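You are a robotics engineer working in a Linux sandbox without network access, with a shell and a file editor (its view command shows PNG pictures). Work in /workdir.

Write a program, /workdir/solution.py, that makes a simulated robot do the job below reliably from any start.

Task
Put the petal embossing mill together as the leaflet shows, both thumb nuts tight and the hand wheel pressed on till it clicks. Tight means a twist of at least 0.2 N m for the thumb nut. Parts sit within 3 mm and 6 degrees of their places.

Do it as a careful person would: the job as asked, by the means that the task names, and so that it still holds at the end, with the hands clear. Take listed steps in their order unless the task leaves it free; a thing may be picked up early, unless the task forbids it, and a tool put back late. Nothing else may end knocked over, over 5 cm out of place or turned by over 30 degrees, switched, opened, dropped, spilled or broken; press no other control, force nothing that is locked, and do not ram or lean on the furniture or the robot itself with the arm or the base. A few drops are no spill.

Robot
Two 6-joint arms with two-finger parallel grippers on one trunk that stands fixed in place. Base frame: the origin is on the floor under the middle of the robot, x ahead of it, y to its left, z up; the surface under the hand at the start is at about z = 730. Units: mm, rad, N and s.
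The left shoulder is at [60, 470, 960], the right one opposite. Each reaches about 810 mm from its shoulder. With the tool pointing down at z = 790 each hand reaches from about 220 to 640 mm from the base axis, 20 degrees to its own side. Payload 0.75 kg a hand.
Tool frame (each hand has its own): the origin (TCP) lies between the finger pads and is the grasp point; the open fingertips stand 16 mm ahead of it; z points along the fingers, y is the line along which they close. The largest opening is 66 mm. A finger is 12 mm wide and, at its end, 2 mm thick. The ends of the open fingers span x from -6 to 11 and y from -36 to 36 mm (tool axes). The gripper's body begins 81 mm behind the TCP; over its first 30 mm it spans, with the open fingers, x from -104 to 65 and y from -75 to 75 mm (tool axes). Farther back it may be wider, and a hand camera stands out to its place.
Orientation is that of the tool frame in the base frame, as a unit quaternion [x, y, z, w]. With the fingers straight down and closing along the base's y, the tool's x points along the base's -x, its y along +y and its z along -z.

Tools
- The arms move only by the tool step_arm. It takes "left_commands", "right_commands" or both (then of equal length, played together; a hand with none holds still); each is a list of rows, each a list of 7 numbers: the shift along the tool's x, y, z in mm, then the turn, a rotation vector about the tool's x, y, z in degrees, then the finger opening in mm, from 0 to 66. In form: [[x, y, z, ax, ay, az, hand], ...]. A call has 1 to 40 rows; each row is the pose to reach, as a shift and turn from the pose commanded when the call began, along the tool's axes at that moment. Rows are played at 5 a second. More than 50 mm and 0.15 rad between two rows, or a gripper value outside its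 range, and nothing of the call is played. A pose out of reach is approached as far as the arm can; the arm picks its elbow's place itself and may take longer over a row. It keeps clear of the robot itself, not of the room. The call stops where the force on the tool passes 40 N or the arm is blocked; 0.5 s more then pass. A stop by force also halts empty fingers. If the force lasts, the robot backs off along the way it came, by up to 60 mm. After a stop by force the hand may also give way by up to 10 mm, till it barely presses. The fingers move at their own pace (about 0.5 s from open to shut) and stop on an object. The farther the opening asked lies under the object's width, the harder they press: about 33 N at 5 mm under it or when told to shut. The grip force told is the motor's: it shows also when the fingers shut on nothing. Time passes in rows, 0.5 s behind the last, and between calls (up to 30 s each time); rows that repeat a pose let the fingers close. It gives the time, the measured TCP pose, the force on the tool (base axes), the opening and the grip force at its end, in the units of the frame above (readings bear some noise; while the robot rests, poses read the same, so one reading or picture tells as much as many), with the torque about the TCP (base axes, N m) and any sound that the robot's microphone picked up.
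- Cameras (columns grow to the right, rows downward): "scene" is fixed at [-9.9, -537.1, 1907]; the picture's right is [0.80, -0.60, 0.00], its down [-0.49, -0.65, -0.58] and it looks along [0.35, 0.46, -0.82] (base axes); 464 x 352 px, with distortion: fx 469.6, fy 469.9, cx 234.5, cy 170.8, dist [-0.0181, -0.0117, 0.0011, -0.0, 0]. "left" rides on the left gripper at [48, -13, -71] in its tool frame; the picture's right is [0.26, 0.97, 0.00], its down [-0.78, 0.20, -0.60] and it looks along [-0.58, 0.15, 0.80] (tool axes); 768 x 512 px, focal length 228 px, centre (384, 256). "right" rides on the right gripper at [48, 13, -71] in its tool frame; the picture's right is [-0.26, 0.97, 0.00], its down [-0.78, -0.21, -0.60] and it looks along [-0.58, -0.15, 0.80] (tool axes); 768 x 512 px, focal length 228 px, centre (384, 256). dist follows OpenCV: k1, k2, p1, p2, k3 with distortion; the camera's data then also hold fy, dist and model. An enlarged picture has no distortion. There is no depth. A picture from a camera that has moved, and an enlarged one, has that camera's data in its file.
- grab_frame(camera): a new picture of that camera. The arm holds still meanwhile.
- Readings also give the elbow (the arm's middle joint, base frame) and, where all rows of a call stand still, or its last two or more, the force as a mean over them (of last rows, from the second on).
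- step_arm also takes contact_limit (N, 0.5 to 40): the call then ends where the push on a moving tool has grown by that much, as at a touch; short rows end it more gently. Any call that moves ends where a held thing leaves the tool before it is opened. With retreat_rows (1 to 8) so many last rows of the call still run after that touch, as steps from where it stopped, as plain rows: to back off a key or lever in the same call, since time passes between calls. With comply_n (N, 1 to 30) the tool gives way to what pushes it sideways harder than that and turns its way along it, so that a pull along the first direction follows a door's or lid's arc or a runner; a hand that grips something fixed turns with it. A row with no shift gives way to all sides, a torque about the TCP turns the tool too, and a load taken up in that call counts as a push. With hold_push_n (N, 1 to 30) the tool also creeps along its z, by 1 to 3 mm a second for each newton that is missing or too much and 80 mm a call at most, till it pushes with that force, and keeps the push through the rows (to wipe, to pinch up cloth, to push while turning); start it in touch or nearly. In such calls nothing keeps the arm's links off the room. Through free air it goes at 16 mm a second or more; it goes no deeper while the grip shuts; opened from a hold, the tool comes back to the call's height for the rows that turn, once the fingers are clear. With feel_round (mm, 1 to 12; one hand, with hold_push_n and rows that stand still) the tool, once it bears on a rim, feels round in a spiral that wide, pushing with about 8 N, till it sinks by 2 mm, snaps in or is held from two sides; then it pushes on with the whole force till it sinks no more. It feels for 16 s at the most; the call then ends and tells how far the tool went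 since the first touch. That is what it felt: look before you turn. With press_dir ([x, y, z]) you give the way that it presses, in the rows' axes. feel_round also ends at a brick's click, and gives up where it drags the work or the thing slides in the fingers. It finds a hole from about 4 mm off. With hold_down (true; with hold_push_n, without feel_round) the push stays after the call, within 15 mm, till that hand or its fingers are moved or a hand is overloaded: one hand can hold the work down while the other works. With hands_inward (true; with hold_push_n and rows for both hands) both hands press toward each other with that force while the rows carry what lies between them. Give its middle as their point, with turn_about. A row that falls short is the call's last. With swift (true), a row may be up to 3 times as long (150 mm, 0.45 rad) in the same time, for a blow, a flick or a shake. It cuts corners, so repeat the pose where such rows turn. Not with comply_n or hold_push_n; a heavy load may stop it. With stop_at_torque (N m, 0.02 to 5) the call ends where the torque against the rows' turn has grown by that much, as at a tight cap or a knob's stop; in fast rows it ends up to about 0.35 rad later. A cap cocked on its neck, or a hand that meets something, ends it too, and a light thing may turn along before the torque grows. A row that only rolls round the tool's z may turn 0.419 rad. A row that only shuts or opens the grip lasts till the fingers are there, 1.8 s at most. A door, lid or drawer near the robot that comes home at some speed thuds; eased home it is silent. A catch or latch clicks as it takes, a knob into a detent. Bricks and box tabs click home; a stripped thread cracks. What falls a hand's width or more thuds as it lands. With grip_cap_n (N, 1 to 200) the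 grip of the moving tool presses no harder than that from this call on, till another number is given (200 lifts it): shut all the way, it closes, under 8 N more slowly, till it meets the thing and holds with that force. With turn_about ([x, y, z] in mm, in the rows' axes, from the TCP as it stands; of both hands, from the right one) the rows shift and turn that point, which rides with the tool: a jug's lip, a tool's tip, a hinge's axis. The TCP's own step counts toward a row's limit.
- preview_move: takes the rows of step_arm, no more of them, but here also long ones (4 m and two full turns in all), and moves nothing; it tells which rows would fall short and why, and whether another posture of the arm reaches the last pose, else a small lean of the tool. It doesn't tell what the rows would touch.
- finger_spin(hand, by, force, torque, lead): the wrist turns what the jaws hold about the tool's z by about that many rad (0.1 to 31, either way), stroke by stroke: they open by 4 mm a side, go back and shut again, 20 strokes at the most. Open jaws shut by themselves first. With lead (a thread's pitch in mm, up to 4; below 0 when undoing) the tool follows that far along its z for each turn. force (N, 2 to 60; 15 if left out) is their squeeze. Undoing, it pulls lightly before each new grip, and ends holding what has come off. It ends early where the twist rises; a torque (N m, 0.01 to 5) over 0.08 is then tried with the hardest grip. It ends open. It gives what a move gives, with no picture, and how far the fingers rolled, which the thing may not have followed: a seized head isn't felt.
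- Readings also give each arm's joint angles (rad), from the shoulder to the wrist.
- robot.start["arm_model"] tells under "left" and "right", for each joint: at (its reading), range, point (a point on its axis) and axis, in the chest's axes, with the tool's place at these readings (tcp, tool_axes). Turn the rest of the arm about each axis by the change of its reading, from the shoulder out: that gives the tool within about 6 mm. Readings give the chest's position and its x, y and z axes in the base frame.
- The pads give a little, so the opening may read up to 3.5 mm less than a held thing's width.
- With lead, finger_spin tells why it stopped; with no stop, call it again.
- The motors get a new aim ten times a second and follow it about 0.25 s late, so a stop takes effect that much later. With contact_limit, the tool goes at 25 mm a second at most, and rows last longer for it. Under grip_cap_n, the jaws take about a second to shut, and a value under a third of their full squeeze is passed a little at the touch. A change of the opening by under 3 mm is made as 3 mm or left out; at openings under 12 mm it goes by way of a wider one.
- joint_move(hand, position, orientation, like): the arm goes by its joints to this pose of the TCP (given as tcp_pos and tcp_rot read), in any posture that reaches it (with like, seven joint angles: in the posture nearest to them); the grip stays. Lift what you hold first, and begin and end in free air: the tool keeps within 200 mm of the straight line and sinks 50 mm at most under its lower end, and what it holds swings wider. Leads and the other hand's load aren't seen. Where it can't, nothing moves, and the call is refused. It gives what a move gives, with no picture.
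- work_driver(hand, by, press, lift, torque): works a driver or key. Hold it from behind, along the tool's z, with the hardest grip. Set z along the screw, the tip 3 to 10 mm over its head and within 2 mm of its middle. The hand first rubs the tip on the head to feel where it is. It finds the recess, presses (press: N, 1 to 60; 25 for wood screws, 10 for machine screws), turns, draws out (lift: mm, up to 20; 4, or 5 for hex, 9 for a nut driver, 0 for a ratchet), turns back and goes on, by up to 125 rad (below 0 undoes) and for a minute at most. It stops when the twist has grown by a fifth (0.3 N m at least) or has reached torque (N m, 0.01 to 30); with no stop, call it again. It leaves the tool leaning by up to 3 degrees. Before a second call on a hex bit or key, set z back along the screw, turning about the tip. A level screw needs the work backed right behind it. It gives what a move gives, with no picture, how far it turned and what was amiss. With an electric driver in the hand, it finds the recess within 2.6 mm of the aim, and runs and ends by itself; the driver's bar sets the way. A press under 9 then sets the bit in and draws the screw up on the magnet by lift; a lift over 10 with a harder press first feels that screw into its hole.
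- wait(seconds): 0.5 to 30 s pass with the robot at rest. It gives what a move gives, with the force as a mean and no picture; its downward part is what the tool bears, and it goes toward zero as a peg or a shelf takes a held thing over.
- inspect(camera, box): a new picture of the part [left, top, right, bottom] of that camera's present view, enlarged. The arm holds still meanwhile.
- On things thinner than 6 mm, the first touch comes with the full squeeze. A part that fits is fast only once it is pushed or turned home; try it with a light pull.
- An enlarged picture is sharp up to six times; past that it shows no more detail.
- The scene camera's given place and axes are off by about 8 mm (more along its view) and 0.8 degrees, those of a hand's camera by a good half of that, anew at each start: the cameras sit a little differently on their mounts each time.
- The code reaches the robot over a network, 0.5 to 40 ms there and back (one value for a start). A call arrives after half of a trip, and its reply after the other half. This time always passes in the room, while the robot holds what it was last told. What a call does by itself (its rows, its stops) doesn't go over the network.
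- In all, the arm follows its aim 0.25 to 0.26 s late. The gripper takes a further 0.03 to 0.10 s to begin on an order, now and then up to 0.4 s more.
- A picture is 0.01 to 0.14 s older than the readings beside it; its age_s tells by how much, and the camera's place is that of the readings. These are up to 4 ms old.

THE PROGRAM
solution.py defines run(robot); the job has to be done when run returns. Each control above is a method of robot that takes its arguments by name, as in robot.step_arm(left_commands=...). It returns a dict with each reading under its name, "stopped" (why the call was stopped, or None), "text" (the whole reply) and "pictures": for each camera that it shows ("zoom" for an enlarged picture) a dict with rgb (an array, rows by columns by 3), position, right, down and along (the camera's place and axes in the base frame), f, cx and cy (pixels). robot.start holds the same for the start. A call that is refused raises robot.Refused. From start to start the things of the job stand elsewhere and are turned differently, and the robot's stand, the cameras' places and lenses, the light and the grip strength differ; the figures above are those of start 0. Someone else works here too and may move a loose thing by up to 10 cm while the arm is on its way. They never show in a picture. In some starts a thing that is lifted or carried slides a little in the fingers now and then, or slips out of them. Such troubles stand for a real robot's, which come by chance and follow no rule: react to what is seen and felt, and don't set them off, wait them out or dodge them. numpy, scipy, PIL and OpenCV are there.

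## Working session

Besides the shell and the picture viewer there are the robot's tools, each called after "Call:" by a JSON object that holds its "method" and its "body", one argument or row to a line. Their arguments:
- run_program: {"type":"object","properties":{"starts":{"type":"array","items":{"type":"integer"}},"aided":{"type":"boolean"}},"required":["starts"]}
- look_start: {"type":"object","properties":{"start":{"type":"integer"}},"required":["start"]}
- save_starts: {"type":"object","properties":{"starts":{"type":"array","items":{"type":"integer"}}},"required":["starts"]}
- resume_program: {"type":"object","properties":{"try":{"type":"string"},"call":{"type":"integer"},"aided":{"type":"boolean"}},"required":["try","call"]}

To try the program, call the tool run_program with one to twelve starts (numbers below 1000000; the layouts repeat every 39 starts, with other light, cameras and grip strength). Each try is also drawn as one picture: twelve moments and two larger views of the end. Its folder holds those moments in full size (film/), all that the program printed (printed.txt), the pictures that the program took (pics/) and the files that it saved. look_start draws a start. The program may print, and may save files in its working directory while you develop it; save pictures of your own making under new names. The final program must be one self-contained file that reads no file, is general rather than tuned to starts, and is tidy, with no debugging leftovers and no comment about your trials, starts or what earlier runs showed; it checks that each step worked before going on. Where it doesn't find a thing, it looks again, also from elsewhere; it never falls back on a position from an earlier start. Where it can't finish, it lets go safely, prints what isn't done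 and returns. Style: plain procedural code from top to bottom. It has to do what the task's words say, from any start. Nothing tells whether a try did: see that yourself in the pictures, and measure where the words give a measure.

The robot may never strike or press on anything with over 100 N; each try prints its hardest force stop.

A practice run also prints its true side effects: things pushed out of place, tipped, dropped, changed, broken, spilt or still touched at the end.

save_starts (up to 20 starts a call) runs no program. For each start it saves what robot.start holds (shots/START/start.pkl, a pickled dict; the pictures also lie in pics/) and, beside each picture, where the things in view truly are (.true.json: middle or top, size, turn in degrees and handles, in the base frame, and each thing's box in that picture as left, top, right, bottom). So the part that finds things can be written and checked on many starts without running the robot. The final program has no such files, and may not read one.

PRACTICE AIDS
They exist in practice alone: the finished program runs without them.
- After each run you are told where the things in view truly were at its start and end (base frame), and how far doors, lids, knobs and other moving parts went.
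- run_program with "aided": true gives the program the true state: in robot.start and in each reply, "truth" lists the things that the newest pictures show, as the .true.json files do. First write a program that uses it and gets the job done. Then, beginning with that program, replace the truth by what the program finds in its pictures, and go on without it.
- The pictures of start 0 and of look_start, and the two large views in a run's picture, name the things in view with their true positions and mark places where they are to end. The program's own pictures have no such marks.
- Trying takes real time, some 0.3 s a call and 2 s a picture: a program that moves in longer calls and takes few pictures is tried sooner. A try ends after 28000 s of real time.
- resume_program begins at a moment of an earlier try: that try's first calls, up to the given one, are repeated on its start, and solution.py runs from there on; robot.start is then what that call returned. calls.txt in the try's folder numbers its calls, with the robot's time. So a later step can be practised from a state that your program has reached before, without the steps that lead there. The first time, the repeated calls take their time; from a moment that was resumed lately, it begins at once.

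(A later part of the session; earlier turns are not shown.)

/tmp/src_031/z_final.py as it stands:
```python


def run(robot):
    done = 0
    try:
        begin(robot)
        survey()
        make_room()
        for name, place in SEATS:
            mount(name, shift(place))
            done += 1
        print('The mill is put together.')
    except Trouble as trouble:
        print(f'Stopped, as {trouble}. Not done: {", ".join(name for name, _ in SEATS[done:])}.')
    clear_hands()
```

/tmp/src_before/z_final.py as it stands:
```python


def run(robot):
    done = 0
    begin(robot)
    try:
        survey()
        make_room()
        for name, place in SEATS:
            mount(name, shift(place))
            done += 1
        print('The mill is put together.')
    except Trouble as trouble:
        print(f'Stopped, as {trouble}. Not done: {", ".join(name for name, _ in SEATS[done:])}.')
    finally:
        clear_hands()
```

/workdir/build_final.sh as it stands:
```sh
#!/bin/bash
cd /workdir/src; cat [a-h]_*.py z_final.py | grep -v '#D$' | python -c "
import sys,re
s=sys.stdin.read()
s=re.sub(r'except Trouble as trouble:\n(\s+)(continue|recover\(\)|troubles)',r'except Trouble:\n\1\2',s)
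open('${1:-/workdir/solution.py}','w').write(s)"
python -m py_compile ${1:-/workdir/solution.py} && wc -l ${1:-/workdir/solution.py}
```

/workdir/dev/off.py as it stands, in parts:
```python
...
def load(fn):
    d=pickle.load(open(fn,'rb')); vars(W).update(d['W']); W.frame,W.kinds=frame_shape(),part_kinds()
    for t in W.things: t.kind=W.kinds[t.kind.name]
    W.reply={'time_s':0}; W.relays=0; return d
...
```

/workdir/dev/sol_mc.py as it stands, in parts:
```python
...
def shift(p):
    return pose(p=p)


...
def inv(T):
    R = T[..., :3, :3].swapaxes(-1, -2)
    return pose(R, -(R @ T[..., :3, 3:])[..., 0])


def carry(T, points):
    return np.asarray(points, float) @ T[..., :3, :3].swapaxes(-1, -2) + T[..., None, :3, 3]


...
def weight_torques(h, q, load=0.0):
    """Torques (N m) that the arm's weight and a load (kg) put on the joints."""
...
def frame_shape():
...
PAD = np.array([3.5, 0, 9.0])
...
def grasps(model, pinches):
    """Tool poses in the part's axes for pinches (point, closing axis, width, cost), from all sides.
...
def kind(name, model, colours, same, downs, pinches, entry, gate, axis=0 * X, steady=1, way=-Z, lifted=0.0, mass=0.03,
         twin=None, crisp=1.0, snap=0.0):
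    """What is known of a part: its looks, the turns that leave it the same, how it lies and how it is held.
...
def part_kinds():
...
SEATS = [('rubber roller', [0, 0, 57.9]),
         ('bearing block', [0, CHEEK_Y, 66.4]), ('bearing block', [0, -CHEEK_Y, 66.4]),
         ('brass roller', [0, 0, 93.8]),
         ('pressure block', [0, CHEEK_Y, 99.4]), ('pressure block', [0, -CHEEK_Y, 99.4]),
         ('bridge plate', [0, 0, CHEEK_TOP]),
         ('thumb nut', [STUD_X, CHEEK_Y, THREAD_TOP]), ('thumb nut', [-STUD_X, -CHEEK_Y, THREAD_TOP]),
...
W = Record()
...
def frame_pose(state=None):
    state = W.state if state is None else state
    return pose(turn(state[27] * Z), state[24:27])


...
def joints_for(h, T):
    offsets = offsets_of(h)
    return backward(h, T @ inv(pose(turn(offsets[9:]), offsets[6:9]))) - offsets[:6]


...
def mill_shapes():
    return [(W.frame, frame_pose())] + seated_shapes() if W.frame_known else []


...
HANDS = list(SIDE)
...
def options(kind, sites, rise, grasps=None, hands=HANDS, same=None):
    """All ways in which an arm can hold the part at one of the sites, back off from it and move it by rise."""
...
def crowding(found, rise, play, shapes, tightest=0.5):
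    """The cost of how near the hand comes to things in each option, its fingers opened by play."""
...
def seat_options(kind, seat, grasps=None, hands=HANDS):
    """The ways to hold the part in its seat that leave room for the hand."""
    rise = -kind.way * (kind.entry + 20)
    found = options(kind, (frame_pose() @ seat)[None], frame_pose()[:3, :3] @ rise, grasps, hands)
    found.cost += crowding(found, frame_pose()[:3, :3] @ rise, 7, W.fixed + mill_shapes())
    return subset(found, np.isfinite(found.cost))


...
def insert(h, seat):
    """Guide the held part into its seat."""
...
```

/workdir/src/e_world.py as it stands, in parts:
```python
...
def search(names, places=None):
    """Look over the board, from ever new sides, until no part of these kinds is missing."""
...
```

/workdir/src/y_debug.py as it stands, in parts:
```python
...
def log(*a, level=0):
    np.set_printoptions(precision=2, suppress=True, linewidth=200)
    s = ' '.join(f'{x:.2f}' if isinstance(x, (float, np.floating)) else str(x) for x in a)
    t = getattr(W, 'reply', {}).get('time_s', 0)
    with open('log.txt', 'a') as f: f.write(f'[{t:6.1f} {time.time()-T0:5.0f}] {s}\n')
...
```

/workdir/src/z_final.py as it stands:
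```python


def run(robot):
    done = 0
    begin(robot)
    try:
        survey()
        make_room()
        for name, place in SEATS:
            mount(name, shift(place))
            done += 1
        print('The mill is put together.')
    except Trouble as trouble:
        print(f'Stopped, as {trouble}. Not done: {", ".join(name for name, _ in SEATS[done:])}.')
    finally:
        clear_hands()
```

```bash
cd /workdir; cat src/b_models.py | sed -n 1,260p
```

```text
# ---------------------------------------------------------------- shapes, built from convex pieces

def box(x0, x1, y0, y1, z0, z1):
    return np.array([[x, y, z] for x in (x0, x1) for y in (y0, y1) for z in (z0, z1)], float)


def ring(r, z, n=32, x=0.0, y=0.0):
    a = np.arange(n) * 2 * np.pi / n
    return np.c_[x + r * np.cos(a), y + r * np.sin(a), np.full(n, float(z))]


def lathe(profile, n=32, x=0.0, y=0.0):
    return np.vstack([ring(r, z, n, x, y) for r, z in profile])


def prism(outline, axis, a, b):
    return np.vstack([np.insert(np.array(outline, float), axis, v, axis=1) for v in (a, b)])


def along_y(points):
    return points[:, [0, 2, 1]]


def distance(model, points):
    """How far points lie outside a shape; below zero inside it."""
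    return np.maximum.reduceat(points @ model.planes[:, :3].T + model.planes[:, 3], model.first, axis=1).min(1)


def solid(pieces):
    planes = [np.unique(ConvexHull(P).equations.round(5), axis=0) for P in pieces]
    corners = np.vstack(pieces)
    low, high = corners.min(0), corners.max(0)
    return Record(pieces=pieces, planes=np.vstack(planes), first=np.cumsum([0] + [len(p) for p in planes[:-1]]),
                  corners=corners, low=low, high=high, centre=(low + high) / 2,
                  radius=np.linalg.norm(corners - (low + high) / 2, axis=1).max())


def shape(pieces, holes=(), step=1.5):
    """A solid with samples along its edges. Shallow edges count only where they form the outline."""
    model, rows = solid(pieces), []
    for P in pieces:
        hull = ConvexHull(P)
        for i, neighbours in enumerate(hull.neighbors):
            for corner, j in enumerate(neighbours):
                n1, n2 = hull.equations[i, :3], hull.equations[j, :3]
                a, b = P[np.delete(hull.simplices[i], corner)]
                length = np.linalg.norm(b - a)
                if j > i and n1 @ n2 < 0.9999 and length > 0.3:
                    n = max(1, round(length / step))
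                    rest = np.r_[(b - a) / length, n1, n2, n1 @ n2 > np.cos(20 * DEG), length / n]
                    rows.append(np.c_[a + np.outer((np.arange(n) + 0.5) / n, b - a), np.tile(rest, (n, 1))])
    E = np.vstack(rows)
    u, v = E[:, 6:9], np.cross(E[:, 3:6], E[:, 6:9])
    inside = sum(distance(model, E[:, :3] + 0.12 * (np.cos(a) * u + np.sin(a) * v)) < 0
                 for a in (np.arange(24) + 0.5) * np.pi / 12)
    E = E[(inside < 23) & ((inside != 12) | (E[:, 12] > 0))]
    for rim, normal in holes:
        chord = rim - np.roll(rim, 1, 0)
        rest = np.tile(np.r_[normal, normal, 0], (len(rim), 1))
        E = np.vstack([E, np.c_[rim - chord / 2, unit(chord), rest, np.linalg.norm(chord, axis=1)]])
    model.at, model.tangent, model.n1, model.n2 = E[:, :3], E[:, 3:6], E[:, 6:9], E[:, 9:12]
    model.shallow, model.length = E[:, 12] > 0, E[:, 13]
    model.skin = model.at[np.unique(np.round(model.at / 6), axis=0, return_index=True)[1]]
    return model


CHEEK_Y, STUD_X = 62.1, 19.0
BASE_TOP, CHEEK_TOP, BRIDGE_TOP, THREAD_TOP, STUD_TOP = 15.7, 116.1, 124.1, 130.0, 135.0


def frame_shape():
    arc = np.arange(0, 91, 15) * DEG
    corner = np.array([[np.cos(u) * np.cos(v), np.sin(u) * np.cos(v), np.sin(v)] for u in arc[::6] for v in arc])
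    pieces = [np.vstack([[-14, 0, 7.85] + s * ([61.4, 73.4, 5.25] + 2.6 * corner) for s in box(-1, 1, -1, 1, -1, 1)])]
    for s in (1, -1):
        y0, y1 = s * (CHEEK_Y - 6), s * (CHEEK_Y + 6)
        pieces.append(box(-28, 28, y0, y1, BASE_TOP, 52.9))
        for u in (1, -1):
            pieces.append(box(u * 5.4, u * 28, y0, y1, 52.9, 64.4))
            pieces.append(np.vstack([box(u * 10.05, u * 28, y0, y1, 64.4, 113),
                                     box(u * 12, u * 28, y0 + s * 1.45, y1 - s * 1.45, CHEEK_TOP, CHEEK_TOP)]))
        pieces.append(lathe([(2.9, CHEEK_TOP), (2.9, STUD_TOP - 0.8), (2.1, STUD_TOP)], 24, s * STUD_X, s * CHEEK_Y))
        wall = np.array([[0, BASE_TOP], [0, 59.9], [-0.2, 59.9], [-4.06, 57.7], [-4.06, BASE_TOP]])
        pieces.append(prism((wall + [8.35, 0]) * [s, 1] - [56.2, 0], 1, -14.45, 14.45))
        pieces.append(prism((wall + [14.45, 0]) * [s, 1], 0, -64.55, -47.85))
    return shape(pieces, step=2)


def block_shape(height, notch=None):
    pieces = [prism([[s * 9.55, 0], [s * 9.55, height], [s * 6.4, height], [s * 6.4, 1.4], [s * 7.6, 0]], 0, u * 9.55, u * 14.1)
              for s in (1, -1) for u in (1, -1)]
    body = [[u * x, z] for u in (1, -1) for x, z in ((8.3, 0), (9.55, 1.4), (9.55, notch or height))]
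    pieces.append(prism(body, 1, -9.55, 9.55))
    if notch:
        pieces += [prism([[u * 9.55, notch], [u * 5.38, notch], [u * 5.38, height - 1.6], [u * 6.8, height], [u * 9.55, height]],
                         1, -9.55, 9.55) for u in (1, -1)]
    return shape(pieces, step=1)


def roller_shape(radius, bevel, collar, long_end=None):
    pieces = [lathe([(radius - bevel, -35), (radius, -35 + bevel), (radius, 35 - bevel), (radius - bevel, 35)], 36)]
    for s, end in ((1, 73), (-1, long_end or 73)):
        pieces.append(lathe([(8, s * 35), (8, s * (collar - 0.5)), (7.5, s * collar)], 24))
        pieces.append(lathe([(5, s * collar), (5, s * (end - 1)), (4, s * end)], 24))
    if long_end:
        pieces.append(lathe([(7, -74), (7, -77)], 24))
    return shape([along_y(P) for P in pieces], step=2)


def nut_shape():
    return shape([lathe([(12.8, 5), (13.27, 5.45), (13.27, 14.55), (12.8, 15)]), lathe([(7, 0), (7, 5)])],
                 [(ring(3.33, 15, 24), Z), (ring(3.33, 0, 24), -Z)], step=1)


def wheel_shape():
    return shape([along_y(lathe([(24.6, -31.3), (27.6, -28.8), (27.6, -17.9), (25.6, -15.9)], 48)),
                  along_y(lathe([(11, -15.9), (11, -0.8), (10.2, 0)]))], [(along_y(ring(6.8, 0, 24)), Y)])


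def feed_shape():
    return shape([box(-25, 25, -29, 29, 30.7, 34.9), box(-4.15, 4.15, -10, 10, 0, 30.7)]
                 + [box(-25, 25, s * 26.75, s * 29, 34.9, 44) for s in (1, -1)])


def bridge_shape():
    return shape([box(-28, 28, -76, 76, 0, 8)],
                 [(ring(4, z, 24, s * STUD_X, s * CHEEK_Y), n) for s in (1, -1) for z, n in ((8, Z), (0, -Z))], step=2)


# ---------------------------------------------------------------- the gripper, in tool axes

PAD = np.array([3.5, 0, 9.0])
FINGER = [np.array([[-0.7, 0, 14.1], [9.3, 0, 14.4], [-0.7, 1.6, 14.1], [9.3, 1.6, 14.4],
                    [-20, 5.4, -40], [19.9, 5.4, -40], [-20, 25.8, -40], [19.9, 25.8, -40]]),
          box(-21, 31, 5.4, 27, -81, -40)]
BODY = [box(-22, 32, -75, 75, -112, -81), box(36, 67, -30, 30, -92, -62), box(-108, -58, -24, 24, -135, -94),
        box(-60, 36, -30, 30, -200, -108)]


def finger_shape(opening, pieces=1):
    return shape([(P + [0, opening / 2 - 0.1, 0]) * [1, s, 1] for s in (1, -1) for P in FINGER[:pieces]], step=1.2)


def gripper(opening, body_pieces):
    return solid([(P + [0, opening / 2, 0]) * [1, s, 1] for s in (1, -1) for P in FINGER] + BODY[:body_pieces])


def surface(corners, step):
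    """Points spread over a piece whose eight corners are given as two rectangles."""
    counts = [int(np.ceil(np.abs(corners[k::2 * k] - corners[::2 * k]).max() / step)) + 1 for k in (4, 2, 1)]
    grid = np.stack(np.meshgrid(*[np.linspace(0, 1, n) for n in counts]), -1).reshape(-1, 3)
    grid = grid[((grid == 0) | (grid == 1)).any(1)]
    weights = np.prod([np.where(box(0, 1, 0, 1, 0, 1)[:, k], grid[:, k:k + 1], 1 - grid[:, k:k + 1]) for k in range(3)], 0)
    return weights @ corners


def finger_slice(z0, z1):
    ends = [FINGER[0][:4] + (FINGER[0][4:] - FINGER[0][:4]) * (14.2 - z) / 54.2 for z in (z0, z1)]
    return np.vstack(ends)


FINGER_SKIN = np.vstack([surface(finger_slice(15.5, -8), 4), surface(finger_slice(-13, -40), 9), surface(FINGER[1], 14)])
BODY_SKIN = np.vstack([surface(P, 21) for P in BODY])


def hand_skin(opening):
    """Points on the hand, and the room that each of them should have to spare."""
    finger = FINGER_SKIN + [0, opening / 2, 0]
    points = np.vstack([finger, finger * [1, -1, 1], BODY_SKIN])
    return points, np.interp(points[:, 2], [-85, -40, 0], [7, 2.5, 0])


# ---------------------------------------------------------------- the parts

def turns_about(axis, n):
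    return spin(np.outer(np.arange(n) * 2 * np.pi / n, axis))


def grasps(model, pinches):
    """Tool poses in the part's axes for pinches (point, closing axis, width, cost), from all sides.

    A pinch of endless cost serves only to fetch a part that is hemmed in.
    """
    poses, widths, costs = [], [], []
    for point, axis, width, cost in pinches:
        for way in (axis, -axis):
            across = np.roll(axis, 1)
            G = pose(np.c_[np.cross(way, across), way, across], point) @ turns_about(Y, 48) @ shift(-PAD)
            points, spare = hand_skin(width + 5)
            room = (distance(model, carry(G, points).reshape(-1, 3)).reshape(len(G), -1) - spare).min(1)
            G = G[room > 1]
            poses.append(G)
            widths += [width] * len(G)
            costs += [cost] * len(G)
    return np.concatenate(poses), np.array(widths), np.array(costs, float)


def resting(model, downs):
    """Poses in which the part lies on the plane z = 0, one for each face nearest to the given directions."""
    faces = ConvexHull(model.corners).equations
    chosen = [faces[np.argmax(faces[:, :3] @ unit(d))] for d in downs]
    poses = [pose(align(f[:3] + 1e-7 * X, -Z), [0, 0, -f[3]]) for f in chosen]
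    return np.array([shift(-carry(T, [model.centre])[0] * [1, 1, 0]) @ T for T in poses])


def kind(name, model, colours, same, downs, pinches, entry, gate, axis=0 * X, steady=1, way=-Z, lifted=0.0, mass=0.03,
         twin=None, crisp=1.0, snap=0.0):
    """What is known of a part: its looks, the turns that leave it the same, how it lies and how it is held.

    It goes into its seat along way: entry mm before the seat it is still clear of the mill, and from gate mm
    on it must be in line. A round part has an axis. So many of its rests are steady enough to lay it down in.
    On its holder it lies lifted mm high. Turned end over end about the point twin, it looks almost the same.
    crisp tells how well its edges show. Its last snap mm go only under a firm push.
    """
    G, widths, costs = grasps(model, pinches)
    return Record(name=name, model=model, colours=colours, same=same, rests=resting(model, downs), grasps=G, widths=widths,
                  costs=costs, entry=entry, gate=gate, axis=axis, steady=steady, way=way, lifted=lifted, mass=mass, crisp=crisp,
                  snap=snap, twins=[] if twin is None else [nudge(np.eye(4), np.r_[0, 0, 0, np.pi * X], np.array(twin))])


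def part_kinds():
    half = turns_about(Z, 2)
    round_y = turns_about(Y, 24)
    roller_pinches = [([0, y, 0], X, 33.2, abs(y) / 12) for y in (0, -12, 12)]
    sides = [-Z, Y, X, Z]
    kinds = [
        kind('rubber roller', roller_shape(16.7, 1, 55, 92), ('dark', 'pale'), round_y, [-Z], roller_pinches, 66, 17, Y,
             lifted=7, mass=0.15, twin=[0, 0, 0]),
        kind('bearing block', block_shape(33, 22.4), ('pale',), half, sides,
             [([0, 0, 16], Y, 19.1, 0), ([0, 0, 17], X, 28.2, 0.6)]
             + [pinch for s in (1, -1) for pinch in (([0, 7.5 * s, 23], X, 28.2, 0.8), ([0, 7 * s, 16.5], Z, 33, 1.5))],
             50, 53, steady=3, twin=[0, 0, 16.5]),
        kind('brass roller', roller_shape(16.4, 0.3, 51.7), ('gold', 'pale'), np.concatenate([round_y, half[1] @ round_y]),
             [-Z], roller_pinches, 30, 15, Y, lifted=7, mass=0.3),
        kind('pressure block', block_shape(16), ('red',), half, sides,
             [([0, 0, 11.5], Y, 19.1, 0), ([0, 0, 8], Y, 19.1, 0.8), ([0, 0, 8], Z, 16, 1)]
             + [([0, y, 9], X, 28.2, 1.2) for y in (-7.5, 7.5)], 17, 20, steady=3, twin=[0, 0, 8]),
        kind('bridge plate', bridge_shape(), ('pale',), half, [-Z],
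             [([0, y, z], X, 56, (y / 18) ** 2 + cost) for y in (0, -15, 15, -32, 32)
              for z, cost in ((4.5, 0), (7.5, 2), (9.3, 5))], 19, 23, lifted=10, mass=0.15),
        kind('thumb nut', nut_shape(), ('gold',), turns_about(Z, 24), [-Z, Z, X], [([0, 0, 10.5], Y, 26.4, 0)], 6, 9, Z,
             steady=3, mass=0.05, twin=[0, 0, 10], crisp=0.8),
        kind('hand wheel', wheel_shape(), ('dark',), round_y, [-Y, -Z, Y - 0.9 * Z],
             [([0, -23.6, 0], X, 54.4, 0)], 17, 20, Y, way=Y, lifted=7, mass=0.08, crisp=0.78, snap=3.5),
        kind('feed table', feed_shape(), ('pale',), half, [-Z, X - 0.7 * Z, Y - 0.7 * Z, Z],
             [([x, 0, 37.5], Y, 58, abs(x) / 20) for x in (0, -10)] + [([0, 0, 34.5], X, 50, 0.8)]
             + [([16, y, 44.6], Y, 2.3, np.inf) for y in (-27.9, 27.9)], 20, 24, mass=0.08)]
    return {k.name: k for k in kinds}


SEATS = [('rubber roller', [0, 0, 57.9]),
         ('bearing block', [0, CHEEK_Y, 66.4]), ('bearing block', [0, -CHEEK_Y, 66.4]),
         ('brass roller', [0, 0, 93.8]),
         ('pressure block', [0, CHEEK_Y, 99.4]), ('pressure block', [0, -CHEEK_Y, 99.4]),
         ('bridge plate', [0, 0, CHEEK_TOP]),
         ('thumb nut', [STUD_X, CHEEK_Y, THREAD_TOP]), ('thumb nut', [-STUD_X, -CHEEK_Y, THREAD_TOP]),
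         ('hand wheel', [0, -76, 58.8]),
         ('feed table', [-56.2, 0, 40.0])]
```

```bash
cd /workdir; ./build_final.sh /workdir/dev/sol_mc.py; sed -n 1,40p dev/t_all.py | cut -c1-220; cat > /tmp/a198.py <<'EOF'
import sys,pickle,numpy as np
sys.path.insert(0,'/workdir'); np.set_printoptions(precision=2,suppress=True,linewidth=200)
import solution as S
from solution import *
S.log=lambda *a,**k:None
kinds=part_kinds()
vars(W).update(pickle.load(open('/workdir/runs/041_start198/state.pkl','rb'))['W']); W.frame,W.kinds=frame_shape(),kinds
for t in W.things: t.kind=kinds[t.kind.name]
k=kinds['pressure block']; seat=shift(SEATS[4][1])
print('frame',frame_pose()[:3,3])
f=seat_options(k,seat)
for i in np.argsort(f.cost)[:25]:
    q=joints_for(HANDS[f.hand[i]],f.T[i])
    print(f.hand[i],f.grasp[i],f.same[i],f.width[i],'%.2f'%f.cost[i],'z',f.T[i][:3,2],'q',q,'pinch',carry(k.grasps[f.grasp[i]],[PAD])[0], 'load',weight_torques(HANDS[f.hand[i]],q[None],k.mass)[0,1].round(2))
g=f.grasp[np.argmin(f.cost)]
for d in ([0,0,0],[0.6,0.4,-1.8],[1.5,0.4,-1.65],[0,0,-1],[0,0,-2],[0,0,1],[0,0,2],[1,0,0],[-1,0,0],[0,0.4,0],[0,-0.4,0]):
    G=inv(shift(np.array(d,float))@inv(k.grasps[g]))
    rise=frame_pose()[:3,:3]@(-k.way*(k.entry+20))
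    o=options(k,(frame_pose()@seat)[None],rise,(G[None],np.array([19.1]),np.zeros(1)),['left'])
    print(d,o.cost,crowding(o,rise,7,W.fixed+mill_shapes()) if len(o.cost) else None)
print(W.arms['left'].grip, inv(k.grasps[g]))
EOF
python3 /tmp/a198.py
```

```text
2146 /workdir/dev/sol_mc.py
"""Ideal execution of the planner on saved layouts, with random moves by someone else."""
import sys,importlib.util,pickle,glob,time,numpy as np
spec=importlib.util.spec_from_file_location('solution','/workdir/dev/sol_mc.py'); S=importlib.util.module_from_spec(spec); sys.modules['solution']=S; spec.loader.exec_module(S)
from solution import *
np.set_printoptions(precision=1,suppress=True,linewidth=200)
S.log=lambda *a,**k: None; S.show=S.log
seed=int(sys.argv[1]); rng=np.random.default_rng(seed); N=[]
def travel(h,q,alone=True):
    W.arms[W.arms[h].other].q=home(W.arms[h].other); route(h,q); W.arms[h].q=q
def someone(thing):
    for _ in range(50):
        d=turn(rng.uniform(0,7)*Z)@X*rng.uniform(30,100); c=middle_of(thing.kind.model,thing.T)
        T=nudge(thing.T,np.r_[d,0,0,rng.uniform(-.7,.7)],c); x=carry(inv(W.board),[c+d])[0]
        T=shift(max(0,W.board[2,3]-carry(T,thing.kind.model.corners)[:,2].min())*Z)@T
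        if abs(x[0])<160 and abs(x[1])<400 and clearance(carry(T[None],thing.kind.model.skin),0,W.holders+mill_shapes()+loose_shapes(thing))[0]>12:
            thing.T=T; return True
def pick(thing,c):
    arm=W.arms[c.h]; arm.fingers=arm.opening=66.; travel(c.h,joints_for(c.h,c.T@shift(-50*Z)))
    if seed and not thing.kind.lifted and not hasattr(thing,'moved'):
        thing.moved=1
        if rng.random()<0.4 and someone(thing): N.append('moved'); raise Trouble('moved')
    arm.held,arm.width=thing,c.final; arm.grip=c.grip if c.rough else inv(c.T)@thing.T; arm.opening=c.final; arm.fingers=0
    arm.q=joints_for(c.h,shift(30*Z)@c.T); N.append(('ROUGH' if c.rough else 'p')+c.h[0]); return c.h
def release(h):
    arm=W.arms[h]; arm.held=None; arm.fingers=arm.opening=min(66,arm.width+9); arm.q=joints_for(h,tool_pose(h)@shift(-50*Z))
def put_down(h,value=None):
    arm=W.arms[h]; W.relays+=1; c=plan_relay(h,value); travel(h,joints_for(h,shift(30*Z)@c.T)); arm.q=joints_for(h,c.T)
    T=shift(-3*Z)@c.T@arm.grip; t=arm.held
    ups=(t.kind.rests[:,None]@t.kind.same)[...,2,:3].reshape(-1,3)@T[:3,:3].T
    if ups[:,2].max()<0.98 and not t.kind.axis.any():
        N.append('HANG'); T=nudge(T,np.r_[0,0,0,rotvec(align(ups[np.argmax(ups[:,2])],Z))],middle_of(t.kind.model,T)); T=shift((W.board[2,3]-carry(T,t.kind.model.corners)[:,2].min())*Z)@T
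    t.T=T; release(h); N.append('down')
def insert(h,seat): W.arms[h].q=joints_for(h,frame_pose()@seat@inv(W.arms[h].grip))
def tighten(thing,seat): plan_strokes(thing.kind,seat); return shift((BRIDGE_TOP-THREAD_TOP)*Z)@seat
def shove(h,thing,ways):
    for way in ways:
        if len(shove_options(W.arms[h].held.kind,way,present_grasp(h),[h]).cost): thing.T=shift(way.offset)@thing.T; N.append('SHOVE'); return True
def forget(thing,T): N.append('FORGET')
vars(S).update(travel=travel,pick=pick,put_down=put_down,insert=insert,let_go=lambda h,p:release(h),check_seat=lambda *a:True,tighten=tighten,
  see_again=lambda t:True,search=lambda *a:True,shove=shove,recover=lambda:None,forget=forget)
frame [507.83  25.47 738.55]
0 26 1 19.1 1.26 z [ 0.26 -0.   -0.97] q [ 0.76  0.79  1.04 -0.17  1.14 -2.4 ] pinch [ 0.   0.  11.5] load 10.19
0 74 0 19.1 1.26 z [ 0.26 -0.   -0.97] q [ 0.76  0.79  1.04 -0.17  1.14 -2.4 ] pinch [ 0.   0.  11.5] load 10.19
0 22 0 19.1 1.38 z [ 0.26 -0.   -0.97] q [ 0.75  0.82  0.98 -0.18  1.17  0.73] pinch [ 0.   0.  11.5] load 10.33
0 70 1 19.1 1.38 z [ 0.26 -0.   -0.97] q [ 0.75  0.82  0.98 -0.18  1.17  0.73] pinch [ 0.   0.  11.5] load 10.33
0 27 1 19.1 1.40 z [ 0.38 -0.   -0.92] q [ 0.79  0.73  1.19 -0.31  0.98 -2.28] pinch [ 0.   0.  11.5] load 9.91
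0 75 0 19.1 1.40 z [ 0.38 -0.   -0.92] q [ 0.79  0.73  1.19 -0.31  0.98 -2.28] pinch [ 0.   0.  11.5] load 9.91
0 32 1 19.1 1.54 z [ 0.87 -0.01 -0.5 ] q [ 0.94  0.7   1.6  -1.5   0.79 -1.12] pinch [ 0.   0.  11.5] load 9.14
0 80 0 19.1 1.54 z [ 0.87 -0.01 -0.5 ] q [ 0.94  0.7   1.6  -1.5   0.79 -1.12] pinch [ 0.   0.  11.5] load 9.14
0 76 0 19.1 1.57 z [ 0.5  -0.   -0.87] q [ 0.82  0.69  1.31 -0.49  0.85 -2.11] pinch [ 0.   0.  11.5] load 9.66
0 28 1 19.1 1.57 z [ 0.5  -0.   -0.87] q [ 0.82  0.69  1.31 -0.49  0.85 -2.11] pinch [ 0.   0.  11.5] load 9.66
0 69 1 19.1 1.60 z [ 0.38 -0.   -0.92] q [ 0.78  0.75  1.14 -0.31  1.01  0.85] pinch [ 0.   0.  11.5] load 10.03
0 21 0 19.1 1.60 z [ 0.38 -0.   -0.92] q [ 0.78  0.75  1.14 -0.31  1.01  0.85] pinch [ 0.   0.  11.5] load 10.03
0 31 1 19.1 1.60 z [ 0.79 -0.01 -0.61] q [ 0.92  0.68  1.55 -1.26  0.73 -1.36] pinch [ 0.   0.  11.5] load 9.2
0 79 0 19.1 1.60 z [ 0.79 -0.01 -0.61] q [ 0.92  0.68  1.55 -1.26  0.73 -1.36] pinch [ 0.   0.  11.5] load 9.2
0 77 0 19.1 1.60 z [ 0.61 -0.01 -0.79] q [ 0.86  0.67  1.41 -0.72  0.76 -1.89] pinch [ 0.   0.  11.5] load 9.46
0 29 1 19.1 1.60 z [ 0.61 -0.01 -0.79] q [ 0.86  0.67  1.41 -0.72  0.76 -1.89] pinch [ 0.   0.  11.5] load 9.46
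0 78 0 19.1 1.61 z [ 0.71 -0.01 -0.71] q [ 0.89  0.67  1.49 -0.98  0.72 -1.63] pinch [ 0.   0.  11.5] load 9.31
0 30 1 19.1 1.61 z [ 0.71 -0.01 -0.71] q [ 0.89  0.67  1.49 -0.98  0.72 -1.63] pinch [ 0.   0.  11.5] load 9.31
0 81 0 19.1 1.70 z [ 0.92 -0.01 -0.38] q [ 0.96  0.74  1.62 -1.69  0.89 -0.93] pinch [ 0.   0.  11.5] load 9.12
0 33 1 19.1 1.70 z [ 0.92 -0.01 -0.38] q [ 0.96  0.74  1.62 -1.69  0.89 -0.93] pinch [ 0.   0.  11.5] load 9.12
0 25 1 19.1 1.81 z [ 0.13 -0.   -0.99] q [ 0.72  0.88  0.86 -0.06  1.32 -2.48] pinch [ 0.   0.  11.5] load 10.51
0 73 0 19.1 1.81 z [ 0.13 -0.   -0.99] q [ 0.72  0.88  0.86 -0.06  1.32 -2.48] pinch [ 0.   0.  11.5] load 10.51
0 82 0 19.1 1.87 z [ 0.97 -0.01 -0.26] q [ 0.98  0.8   1.63 -1.83  1.01 -0.79] pinch [ 0.   0.  11.5] load 9.14
0 34 1 19.1 1.87 z [ 0.97 -0.01 -0.26] q [ 0.98  0.8   1.63 -1.83  1.01 -0.79] pinch [ 0.   0.  11.5] load 9.14
0 20 0 19.1 1.94 z [ 0.5  -0.   -0.87] q [ 0.81  0.71  1.27 -0.48  0.88  1.01] pinch [ 0.   0.  11.5] load 9.77
[0, 0, 0] [0.32] [0.94]
[0.6, 0.4, -1.8] [0.31] [inf]
[1.5, 0.4, -1.65] [0.3] [1.72]
[0, 0, -1] [0.32] [1.37]
[0, 0, -2] [0.32] [inf]
[0, 0, 1] [0.32] [0.59]
[0, 0, 2] [0.32] [0.33]
[1, 0, 0] [0.31] [0.96]
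[-1, 0, 0] [0.33] [0.89]
[0, 0.4, 0] [0.32] [0.94]
[0, -0.4, 0] [0.32] [0.94]
[[-0.96  0.    0.26  1.11]
 [ 0.    1.    0.    0.43]
 [-0.26  0.   -0.96 17.11]
 [ 0.    0.    0.    1.  ]] [[-0.97  0.    0.26  0.52]
 [ 0.    1.    0.   -0.  ]
 [-0.26  0.   -0.97 20.11]
 [ 0.    0.    0.    1.  ]]
```

```bash
cd /workdir; cat > /tmp/gz.py <<'EOF'
import re,glob,numpy as np,collections
np.set_printoptions(precision=1,suppress=True,linewidth=220)
by=collections.defaultdict(list)
for f in sorted(glob.glob('/workdir/runs/0[34][16]_*/log.txt')):
    if f.split('/')[3][:3] not in ('036','041'): continue
    L=open(f).read().split('\n'); out={'left':[],'right':[]}; h=None; wait=False; name=None
    for l in L:
        m=re.search(r'===== \d+ (.*)',l)
        if m: name=m[1]
        m=re.search(r'pick plan (\w+) \S+ rough (\w+)',l)
        if m: h=m[1] if m[2]=='False' else None
        if ' gripped' in l: wait=True
        m=re.search(r' grip [\d.]+ \w+ \[(.*?)\]',l)
        if m and wait and h:
            d=np.array(m[1].split(),float); out[h].append(d[2]); by[name].append(d); wait=False
    print(f.split('/')[3],'L',np.array(out['left'][:9]),'R',np.array(out['right'][:9]))
for n,v in by.items(): print(n,len(v),np.median(v,0),np.percentile(v,[10,90],0).ravel())
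EOF
python3 /tmp/gz.py; grep -c "relay plan" runs/036_*/log.txt runs/041_*/log.txt | tr '\n' ' '
```

```text
036_start149 L [-0.1  0.8  0.2  0.2  0.2  0.7  0.4  0.2 -0.5] R [ 1.2  0.2 -1.1  0.6]
036_start162 L [ 0.3  0.6 -0.3  0.3  1.1] R [ 0.5 -0.3  0.2 -0.3 -1.9 -0.2]
036_start163 L [-0.8 -0.3 -0.2 -0.7 -0.7 -0.9] R [-1.7  0.1 -0.4 -1.1  0.4]
036_start164 L [ 0.7  0.1 -0.2  0.2  0.2] R [ 0.5 -0.1  0.3  0.4  0.4 -0.1]
036_start165 L [-1.1 -0.8 -1.  -0.8  0.4 -0.6 -0.5] R [-0.   0.2  0.6  1.5  0.1 -0.2]
036_start166 L [ 0.  -0.3 -0.2  0.1  0.4] R [-0.7  0.1 -0.6  0.  -0.2 -0.6 -1.2  0.7  0.3]
036_start167 L [ 0.  -0.2  0.1 -0.1  0.  -0.5  0.4  0.5  1.6] R [ 0.2 -0.2  0.2  0.3  0.2]
036_start168 L [ 0.5  0.2  0.5  0.2 -0.   0.4  0.5 -0.4] R [-0.1  0.8  0.2 -0.1]
036_start169 L [ 0.   0.1  0.  -0.5  0.5  0.4  0.4  0.1] R [ 0.5  0.7  0.1 -0.1  0.2]
036_start170 L [ 0.3 -0.   0.1 -0.  -0.1  0.2  0.9 -0.1] R [0.2 0.3 1.2 0.8 0.1 0.  0.5]
036_start171 L [0.1 0.7 0.2 0.2 0.1] R [-0.   0.4  0.1 -0.1  0.9  0. ]
036_start172 L [ 0.  -0.4  1.8  0.6 -1.   0.2  0.6  0.1  0.1] R [ 0.3  0.  -0.8]
041_start195 L [ 0.1  1.3  0.5  0.1  0.5  0.8  0.1 -0.6] R [ 0.1 -0.1  0.6 -0.   0.9]
041_start196 L [-0.1  0.2  2.3  0.5  0.   0.9  0.5  0.4  0.7] R [ 0.1 -0.8 -0.5  0.7]
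041_start198 L [-1.8 -2.4 -1.6 -1.8 -1.8 -2.2 -2.  -2.  -1.8] R [1.2 0.1]
041_start199 L [-0.   0.4  0.2  1.1 -0.4  0.7 -0.3  0.1  0.9] R [-0.   0.5  0.5]
041_start213 L [0.1 0.4 1.5 0.2 0.1 0.4 0.2 0.3 0. ] R [-0.1  0.2  0.1]
041_start214 L [-0.2 -0.2  0.1  0.3  0.2 -1.2 -0.1  0.4  0.9] R [-0. -0.]
041_start218 L [ 0.8 -0.7  0.7 -0.1  1.5  0.9 -0.6  0.7  0.4] R [-0.1  0.8  1.7  0.6 -1.1]
041_start223 L [ 0.7  0.7 -0.  -0.4 -0.1 -0.9  0.3  0.3  1.2] R [0.3 0.9 0.3 1.4 1. ]
041_start224 L [-0.3 -0.1  0.4  0.4 -0.2  2.1 -0.5  0.6  0. ] R [-0.  -0.4 -0.3 -3.1]
041_start225 L [ 0.1 -0.1 -0.2  0.2  0.6  2.6 -0.2] R [ 0.2  0.  -0.1  1.1  0.5]
041_start229 L [-0.5  0.5 -0.1  0.7  0.5  0.6  0.3  0.7  0.6] R [0.3 0.6]
041_start232 L [ 0.3  0.1 -0.2  0.3  0.9  0.1 -0.2 -0.3  0.5] R [-0.4  0.1 -0.2  0.1 -0.8]
None 6 [-1.  -0.2  0.7] [-2.4 -0.4  0.2  0.4  0.   1. ]
rubber roller 24 [0.1 0.1 0. ] [-0.5 -0.  -0.7  0.6  0.2  0.3]
bearing block 58 [-0.4  0.1  0.1] [-1.8 -0.1 -0.5  0.6  0.2  0.8]
brass roller 33 [-0.3  0.   0.1] [-0.8 -0.1 -0.1  0.7  0.1  0.7]
pressure block 103 [ 0.6  0.2 -0.3] [-0.8 -0.2 -2.3  1.2  0.4  0.6]
bridge plate 23 [-0.2  0.   0.4] [-0.7 -0.1 -0.2  0.4  0.2  0.7]
thumb nut 48 [-0.5  0.   0.3] [-2.  -0.1 -0.5  0.4  0.2  1.1]
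hand wheel 24 [-0.8  0.   0.3] [-1.7 -0.2 -0.9  0.5  0.1  0.9]
feed table 29 [-0.4  0.2 -0.1] [-1.3 -0.5 -0.6  0.9  0.5  0.5]
runs/036_start149/log.txt:2 runs/036_start162/log.txt:0 runs/036_start163/log.txt:0 runs/036_start164/log.txt:1 runs/036_start165/log.txt:2 runs/036_start166/log.txt:7 runs/036_start167/log.txt:4 runs/036_start168/log.txt:1 runs/036_start169/log.txt:2 runs/036_start170/log.txt:5 runs/036_start171/log.txt:0 runs/036_start172/log.txt:2 runs/041_start195/log.txt:3 runs/041_start196/log.txt:4 runs/041_start198/log.txt:37 runs/041_start199/log.txt:5 runs/041_start213/log.txt:2 runs/041_start214/log.txt:2 runs/041_start218/log.txt:7 runs/041_start223/log.txt:8 runs/041_start224/log.txt:4 runs/041_start225/log.txt:3 runs/041_start229/log.txt:2 runs/041_start232/log.txt:7 
```

```bash
cd /workdir; cat src/h_finish.py src/z_final.py; grep -n -i -E "stop|force stop|trouble" runs/041_start223/log.txt | cut -c1-220 | head -20
```

```text
# ---------------------------------------------------------------- screwing a nut down

TWIST, SLIP_TWIST, MOST_TURNS, LAST_STROKE = 0.33, 0.28, 9.5, -45 * DEG


def see_nut(h, thing):
    """Where the nut sits on its stud, as this hand's camera sees it."""
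    V = look_at(h, thing)
    others, upright = covers(V, thing) + mill_shapes(), shift(thing.T[:3, 3])
    fit = fit_part([V], thing.kind, upright, belief(upright, 3, 0.5), others, (14, 9, 6, 4, 2.5, 1.5, 1.2))
    if fit.score < 0.5:
        fit = best_match(V, thing.kind, [upright], 12, others)
    show(V, thing.kind.model, fit.T, others, f'nut {fit.score:.2f}') #D
    if fit.score < 0.45:
        raise Trouble('the thumb nut is not to be seen on its stud')
    thing.T = fit.T
    return fit.T[:3, 3]


def stroke(h, centre, angle, **options):
    """Grip the nut and turn it, bearing down a little. Gives how far it went and whether it resisted."""
    arm = W.arms[h]
    set_fingers(h, 0)
    log('  closed', arm.opening, arm.force, arm.torque) #D
    if abs(arm.opening - arm.width + 1.5) > 3:
        raise Trouble('the fingers missed the thumb nut')
    start = tool_pose(h)
    poses = arc(start, centre, angle)
    poses[:, 2, 3] -= np.minimum(0.5 * np.arange(len(poses)), 1.5)
    reply = drive(h, joints_for(h, poses[1:]), **options)
    done = rotvec(inv(poses[len(poses) // 2]) @ tool_pose(h)) @ start[2, :3] + angle * (len(poses) // 2) / (len(poses) - 1)
    twist = np.dot(reply[h + '_wrist_torque'], tool_pose(h)[:3, 2]) / tool_pose(h)[2, 2]
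    log('  stroke', done / DEG, 'miss', gap(tool_pose(h), poses[-1])[:3], gap(tool_pose(h), poses[-1])[3:] / DEG, 'F', reply[h + '_ft_force'], 'M', reply[h + '_wrist_torque'], 'twist', twist, arm.opening, reply['stopped'], 'grip', reply[h + '_finger_force']) #D
    return done, twist > SLIP_TWIST or bool(reply['stopped'])


def tighten(thing, seat):
    """Screw a nut down stroke by stroke until it sits on the bridge and resists.

    The joints' friction can end a stroke early, so a last one goes on regardless, until the pads slide round the nut.
    """
    h, hold, angle = plan_strokes(thing.kind, seat)
    arm, resisted, tight = W.arms[h], [], False
    arm.width, arm.fingers = thing.kind.widths[0], thing.kind.widths[0] + 13
    travel(h, joints_for(h, shift(thing.T[:3, 3]) @ hold @ shift(-BACK_OFF * Z)))
    glide(h, shift(see_nut(h, thing)) @ hold @ shift(-12 * Z), 8)
    try:
        while not tight and -angle * len(resisted) < 2 * np.pi * MOST_TURNS:
            centre = see_nut(h, thing)
            log(' nut at', carry(inv(frame_pose()), [centre])[0], 'so far', len(resisted)); truth_log(h) #D
            if np.linalg.norm(gap(tool_pose(h), shift(centre) @ hold)[:3]) > 2:
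                arrive(h, shift(centre) @ hold, hold[:3, 2], 1.2)
            if sum(resisted[-3:]) == 2:
                stroke(h, centre, LAST_STROKE)
                tight = True
            else:
                done, hard = stroke(h, centre, angle, stop_at_torque=TWIST)
                resisted.append(hard)
                set_fingers(h, arm.width + 13)
                drive(h, joints_for(h, arc(shift(centre) @ hold, centre, done)[::-1]))
    finally:
        doubt_frame()
        let_go(h, 13)
    truth_log(h) #D
    lowered = shift((BRIDGE_TOP - THREAD_TOP) * Z) @ seat
    if not tight or not check_seat(h, thing, lowered):
        raise Trouble('the thumb nut does not come tight')
    return lowered


# ---------------------------------------------------------------- the job

def make_room():
    """Before the mill grows, bring the parts that it would hem in out into the open, the easiest first."""
    for _ in range(ATTEMPTS):
        hemmed_in = [t for t in W.things if not t.kind.lifted and late_pick(t, t.T, []) is None]
        if holding() or not hemmed_in:
            break
        thing = min(hemmed_in, key=lambda t: (rough_pick(t) or Record(cost=np.inf)).cost)
        log('hemmed in', thing.kind.name, thing.T[:3, 3]) #D
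        value, W.relays = seat_value(thing.kind, shift(dict(SEATS)[thing.kind.name])), 0
        try:
            h = take(thing, value)
            if h:
                put_down(h, value)
        except Trouble as trouble:
            log('TROUBLE', trouble) #D
            recover()


def mount(name, seat):
    """Put one part in its seat, trying again after a trouble."""
    thing, troubles, W.relays = None, 0, 0
    for _ in range(3 * ATTEMPTS):
        try:
            thing = thing or put_in(name, seat)
            if thing:
                thing.seat = tighten(thing, seat) if name == 'thumb nut' else seat
                return
        except Trouble as trouble:
            log('TROUBLE', trouble) #D
            troubles += 1
            if troubles == ATTEMPTS:
                raise
            recover()
    raise Trouble(f'no grasp brings the {name} to its place')


def clear_hands():
    """Lay down what is still held, at worst on the spot, and take both hands away from the work."""
    for h in sorted(SIDE, key=lambda h: W.arms[h].held is None):
        for attempt in range(6):
            try:
                if W.arms[h].held and attempt < 2:
                    put_down(h)
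                if W.arms[h].held:
                    set_down(h, 250 if attempt < 4 else 1)
                travel(h, home(h), alone=False)
                break
            except Trouble:
                recover()


def run(robot):
    done = 0
    begin(robot)
    try:
        survey()
        make_room()
        for name, place in SEATS:
            mount(name, shift(place))
            done += 1
        print('The mill is put together.')
    except Trouble as trouble:
        print(f'Stopped, as {trouble}. Not done: {", ".join(name for name, _ in SEATS[done:])}.')
    finally:
        clear_hands()
145:[ 373.1   712] TROUBLE the fingers missed the pressure block
154:[ 404.5   781] TROUBLE the pressure block is not where it was
235:[ 603.5  1168] stopped stopped in row 1 (left hand): the force on the tool passed its limit at 40 N (the readings are from after the stop); the commanded pose is now the measured one [-20.8   9.    1.1] [-0.17 -0.26 
236:[ 607.9  1173] TROUBLE the left arm was stopped: stopped in row 1 (left hand): the force on the tool passed its limit at 40 N (the readings are from after the stop); the commanded pose is now the measured one
258:[ 671.6  1290] stopped stopped in row 1 (left hand): the force on the tool passed its limit at 40 N (the readings are from after the stop); the commanded pose is now the measured one [-12.1   4.3   0. ] [-0.17 -0.26 
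259:[ 675.9  1295] TROUBLE the left arm was stopped: stopped in row 1 (left hand): the force on the tool passed its limit at 40 N (the readings are from after the stop); the commanded pose is now the measured one
264:[ 710.2  1358] TROUBLE there is no way to take the pressure block
955:[1499.8  3049] stopped stopped in row 8 (left hand): the torque grew by the amount asked; the commanded pose is now the measured one [ 2.8 -1.5  0.6] [-0.23  0.05 -0.2 ] [ 0.63  0.68  1.15 -0.08  1.08  0.26]
956:[1500.5  3051]   stroke -41.49 miss [-2.01 -2.63 -1.47] [ -0.03   0.06 -63.51] F [2.8, -1.5, 0.6] M [-0.23, 0.05, -0.2] twist -0.14 24.10 stopped in row 8 (left hand): the torque grew by the amount asked; the command
961:[1506.3  3065] stopped stopped in row 3 (left hand): the torque grew by the amount asked; the commanded pose is now the measured one [-14.5  13.7  -5.1] [-0.28 -0.12 -0.32] [ 0.68  0.75  1.02 -0.24  1.25  1.03]
962:[1507.0  3068]   stroke -3.04 miss [ 0.17 -1.18 -1.14] [   0.07   -0.16 -101.96] F [-14.5, 13.7, -5.1] M [-0.28, -0.12, -0.32] twist -0.24 23.90 stopped in row 3 (left hand): the torque grew by the amount asked; the 
1160:[1859.7  3822] stopped stopped in row 8 (left hand): the torque grew by the amount asked; the commanded pose is now the measured one [ 2.7 -1.9  0.5] [-0.33 -0.11 -0.31] [ 0.83  0.65  1.34 -0.14  0.53  0.23]
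1161:[1860.5  3824]   stroke -40.38 miss [ 1.9  -0.27 -1.28] [  0.42  -0.28 -49.62] F [2.7, -1.9, 0.5] M [-0.33, -0.11, -0.31] twist -0.18 24.10 stopped in row 8 (left hand): the torque grew by the amount asked; the comm
1166:[1867.7  3840] stopped stopped in row 10 (left hand): the torque grew by the amount asked; the commanded pose is now the measured one [ 4.3 -4.3  1.5] [ 0.15  0.42 -0.27] [ 0.8   0.66  1.33  0.02  0.53 -0.03]
1167:[1868.4  3842]   stroke -47.05 miss [-0.22  1.51 -1.57] [  0.21   0.19 -42.95] F [4.3, -4.3, 1.5] M [0.15, 0.42, -0.27] twist -0.11 24.10 stopped in row 10 (left hand): the torque grew by the amount asked; the comma
```

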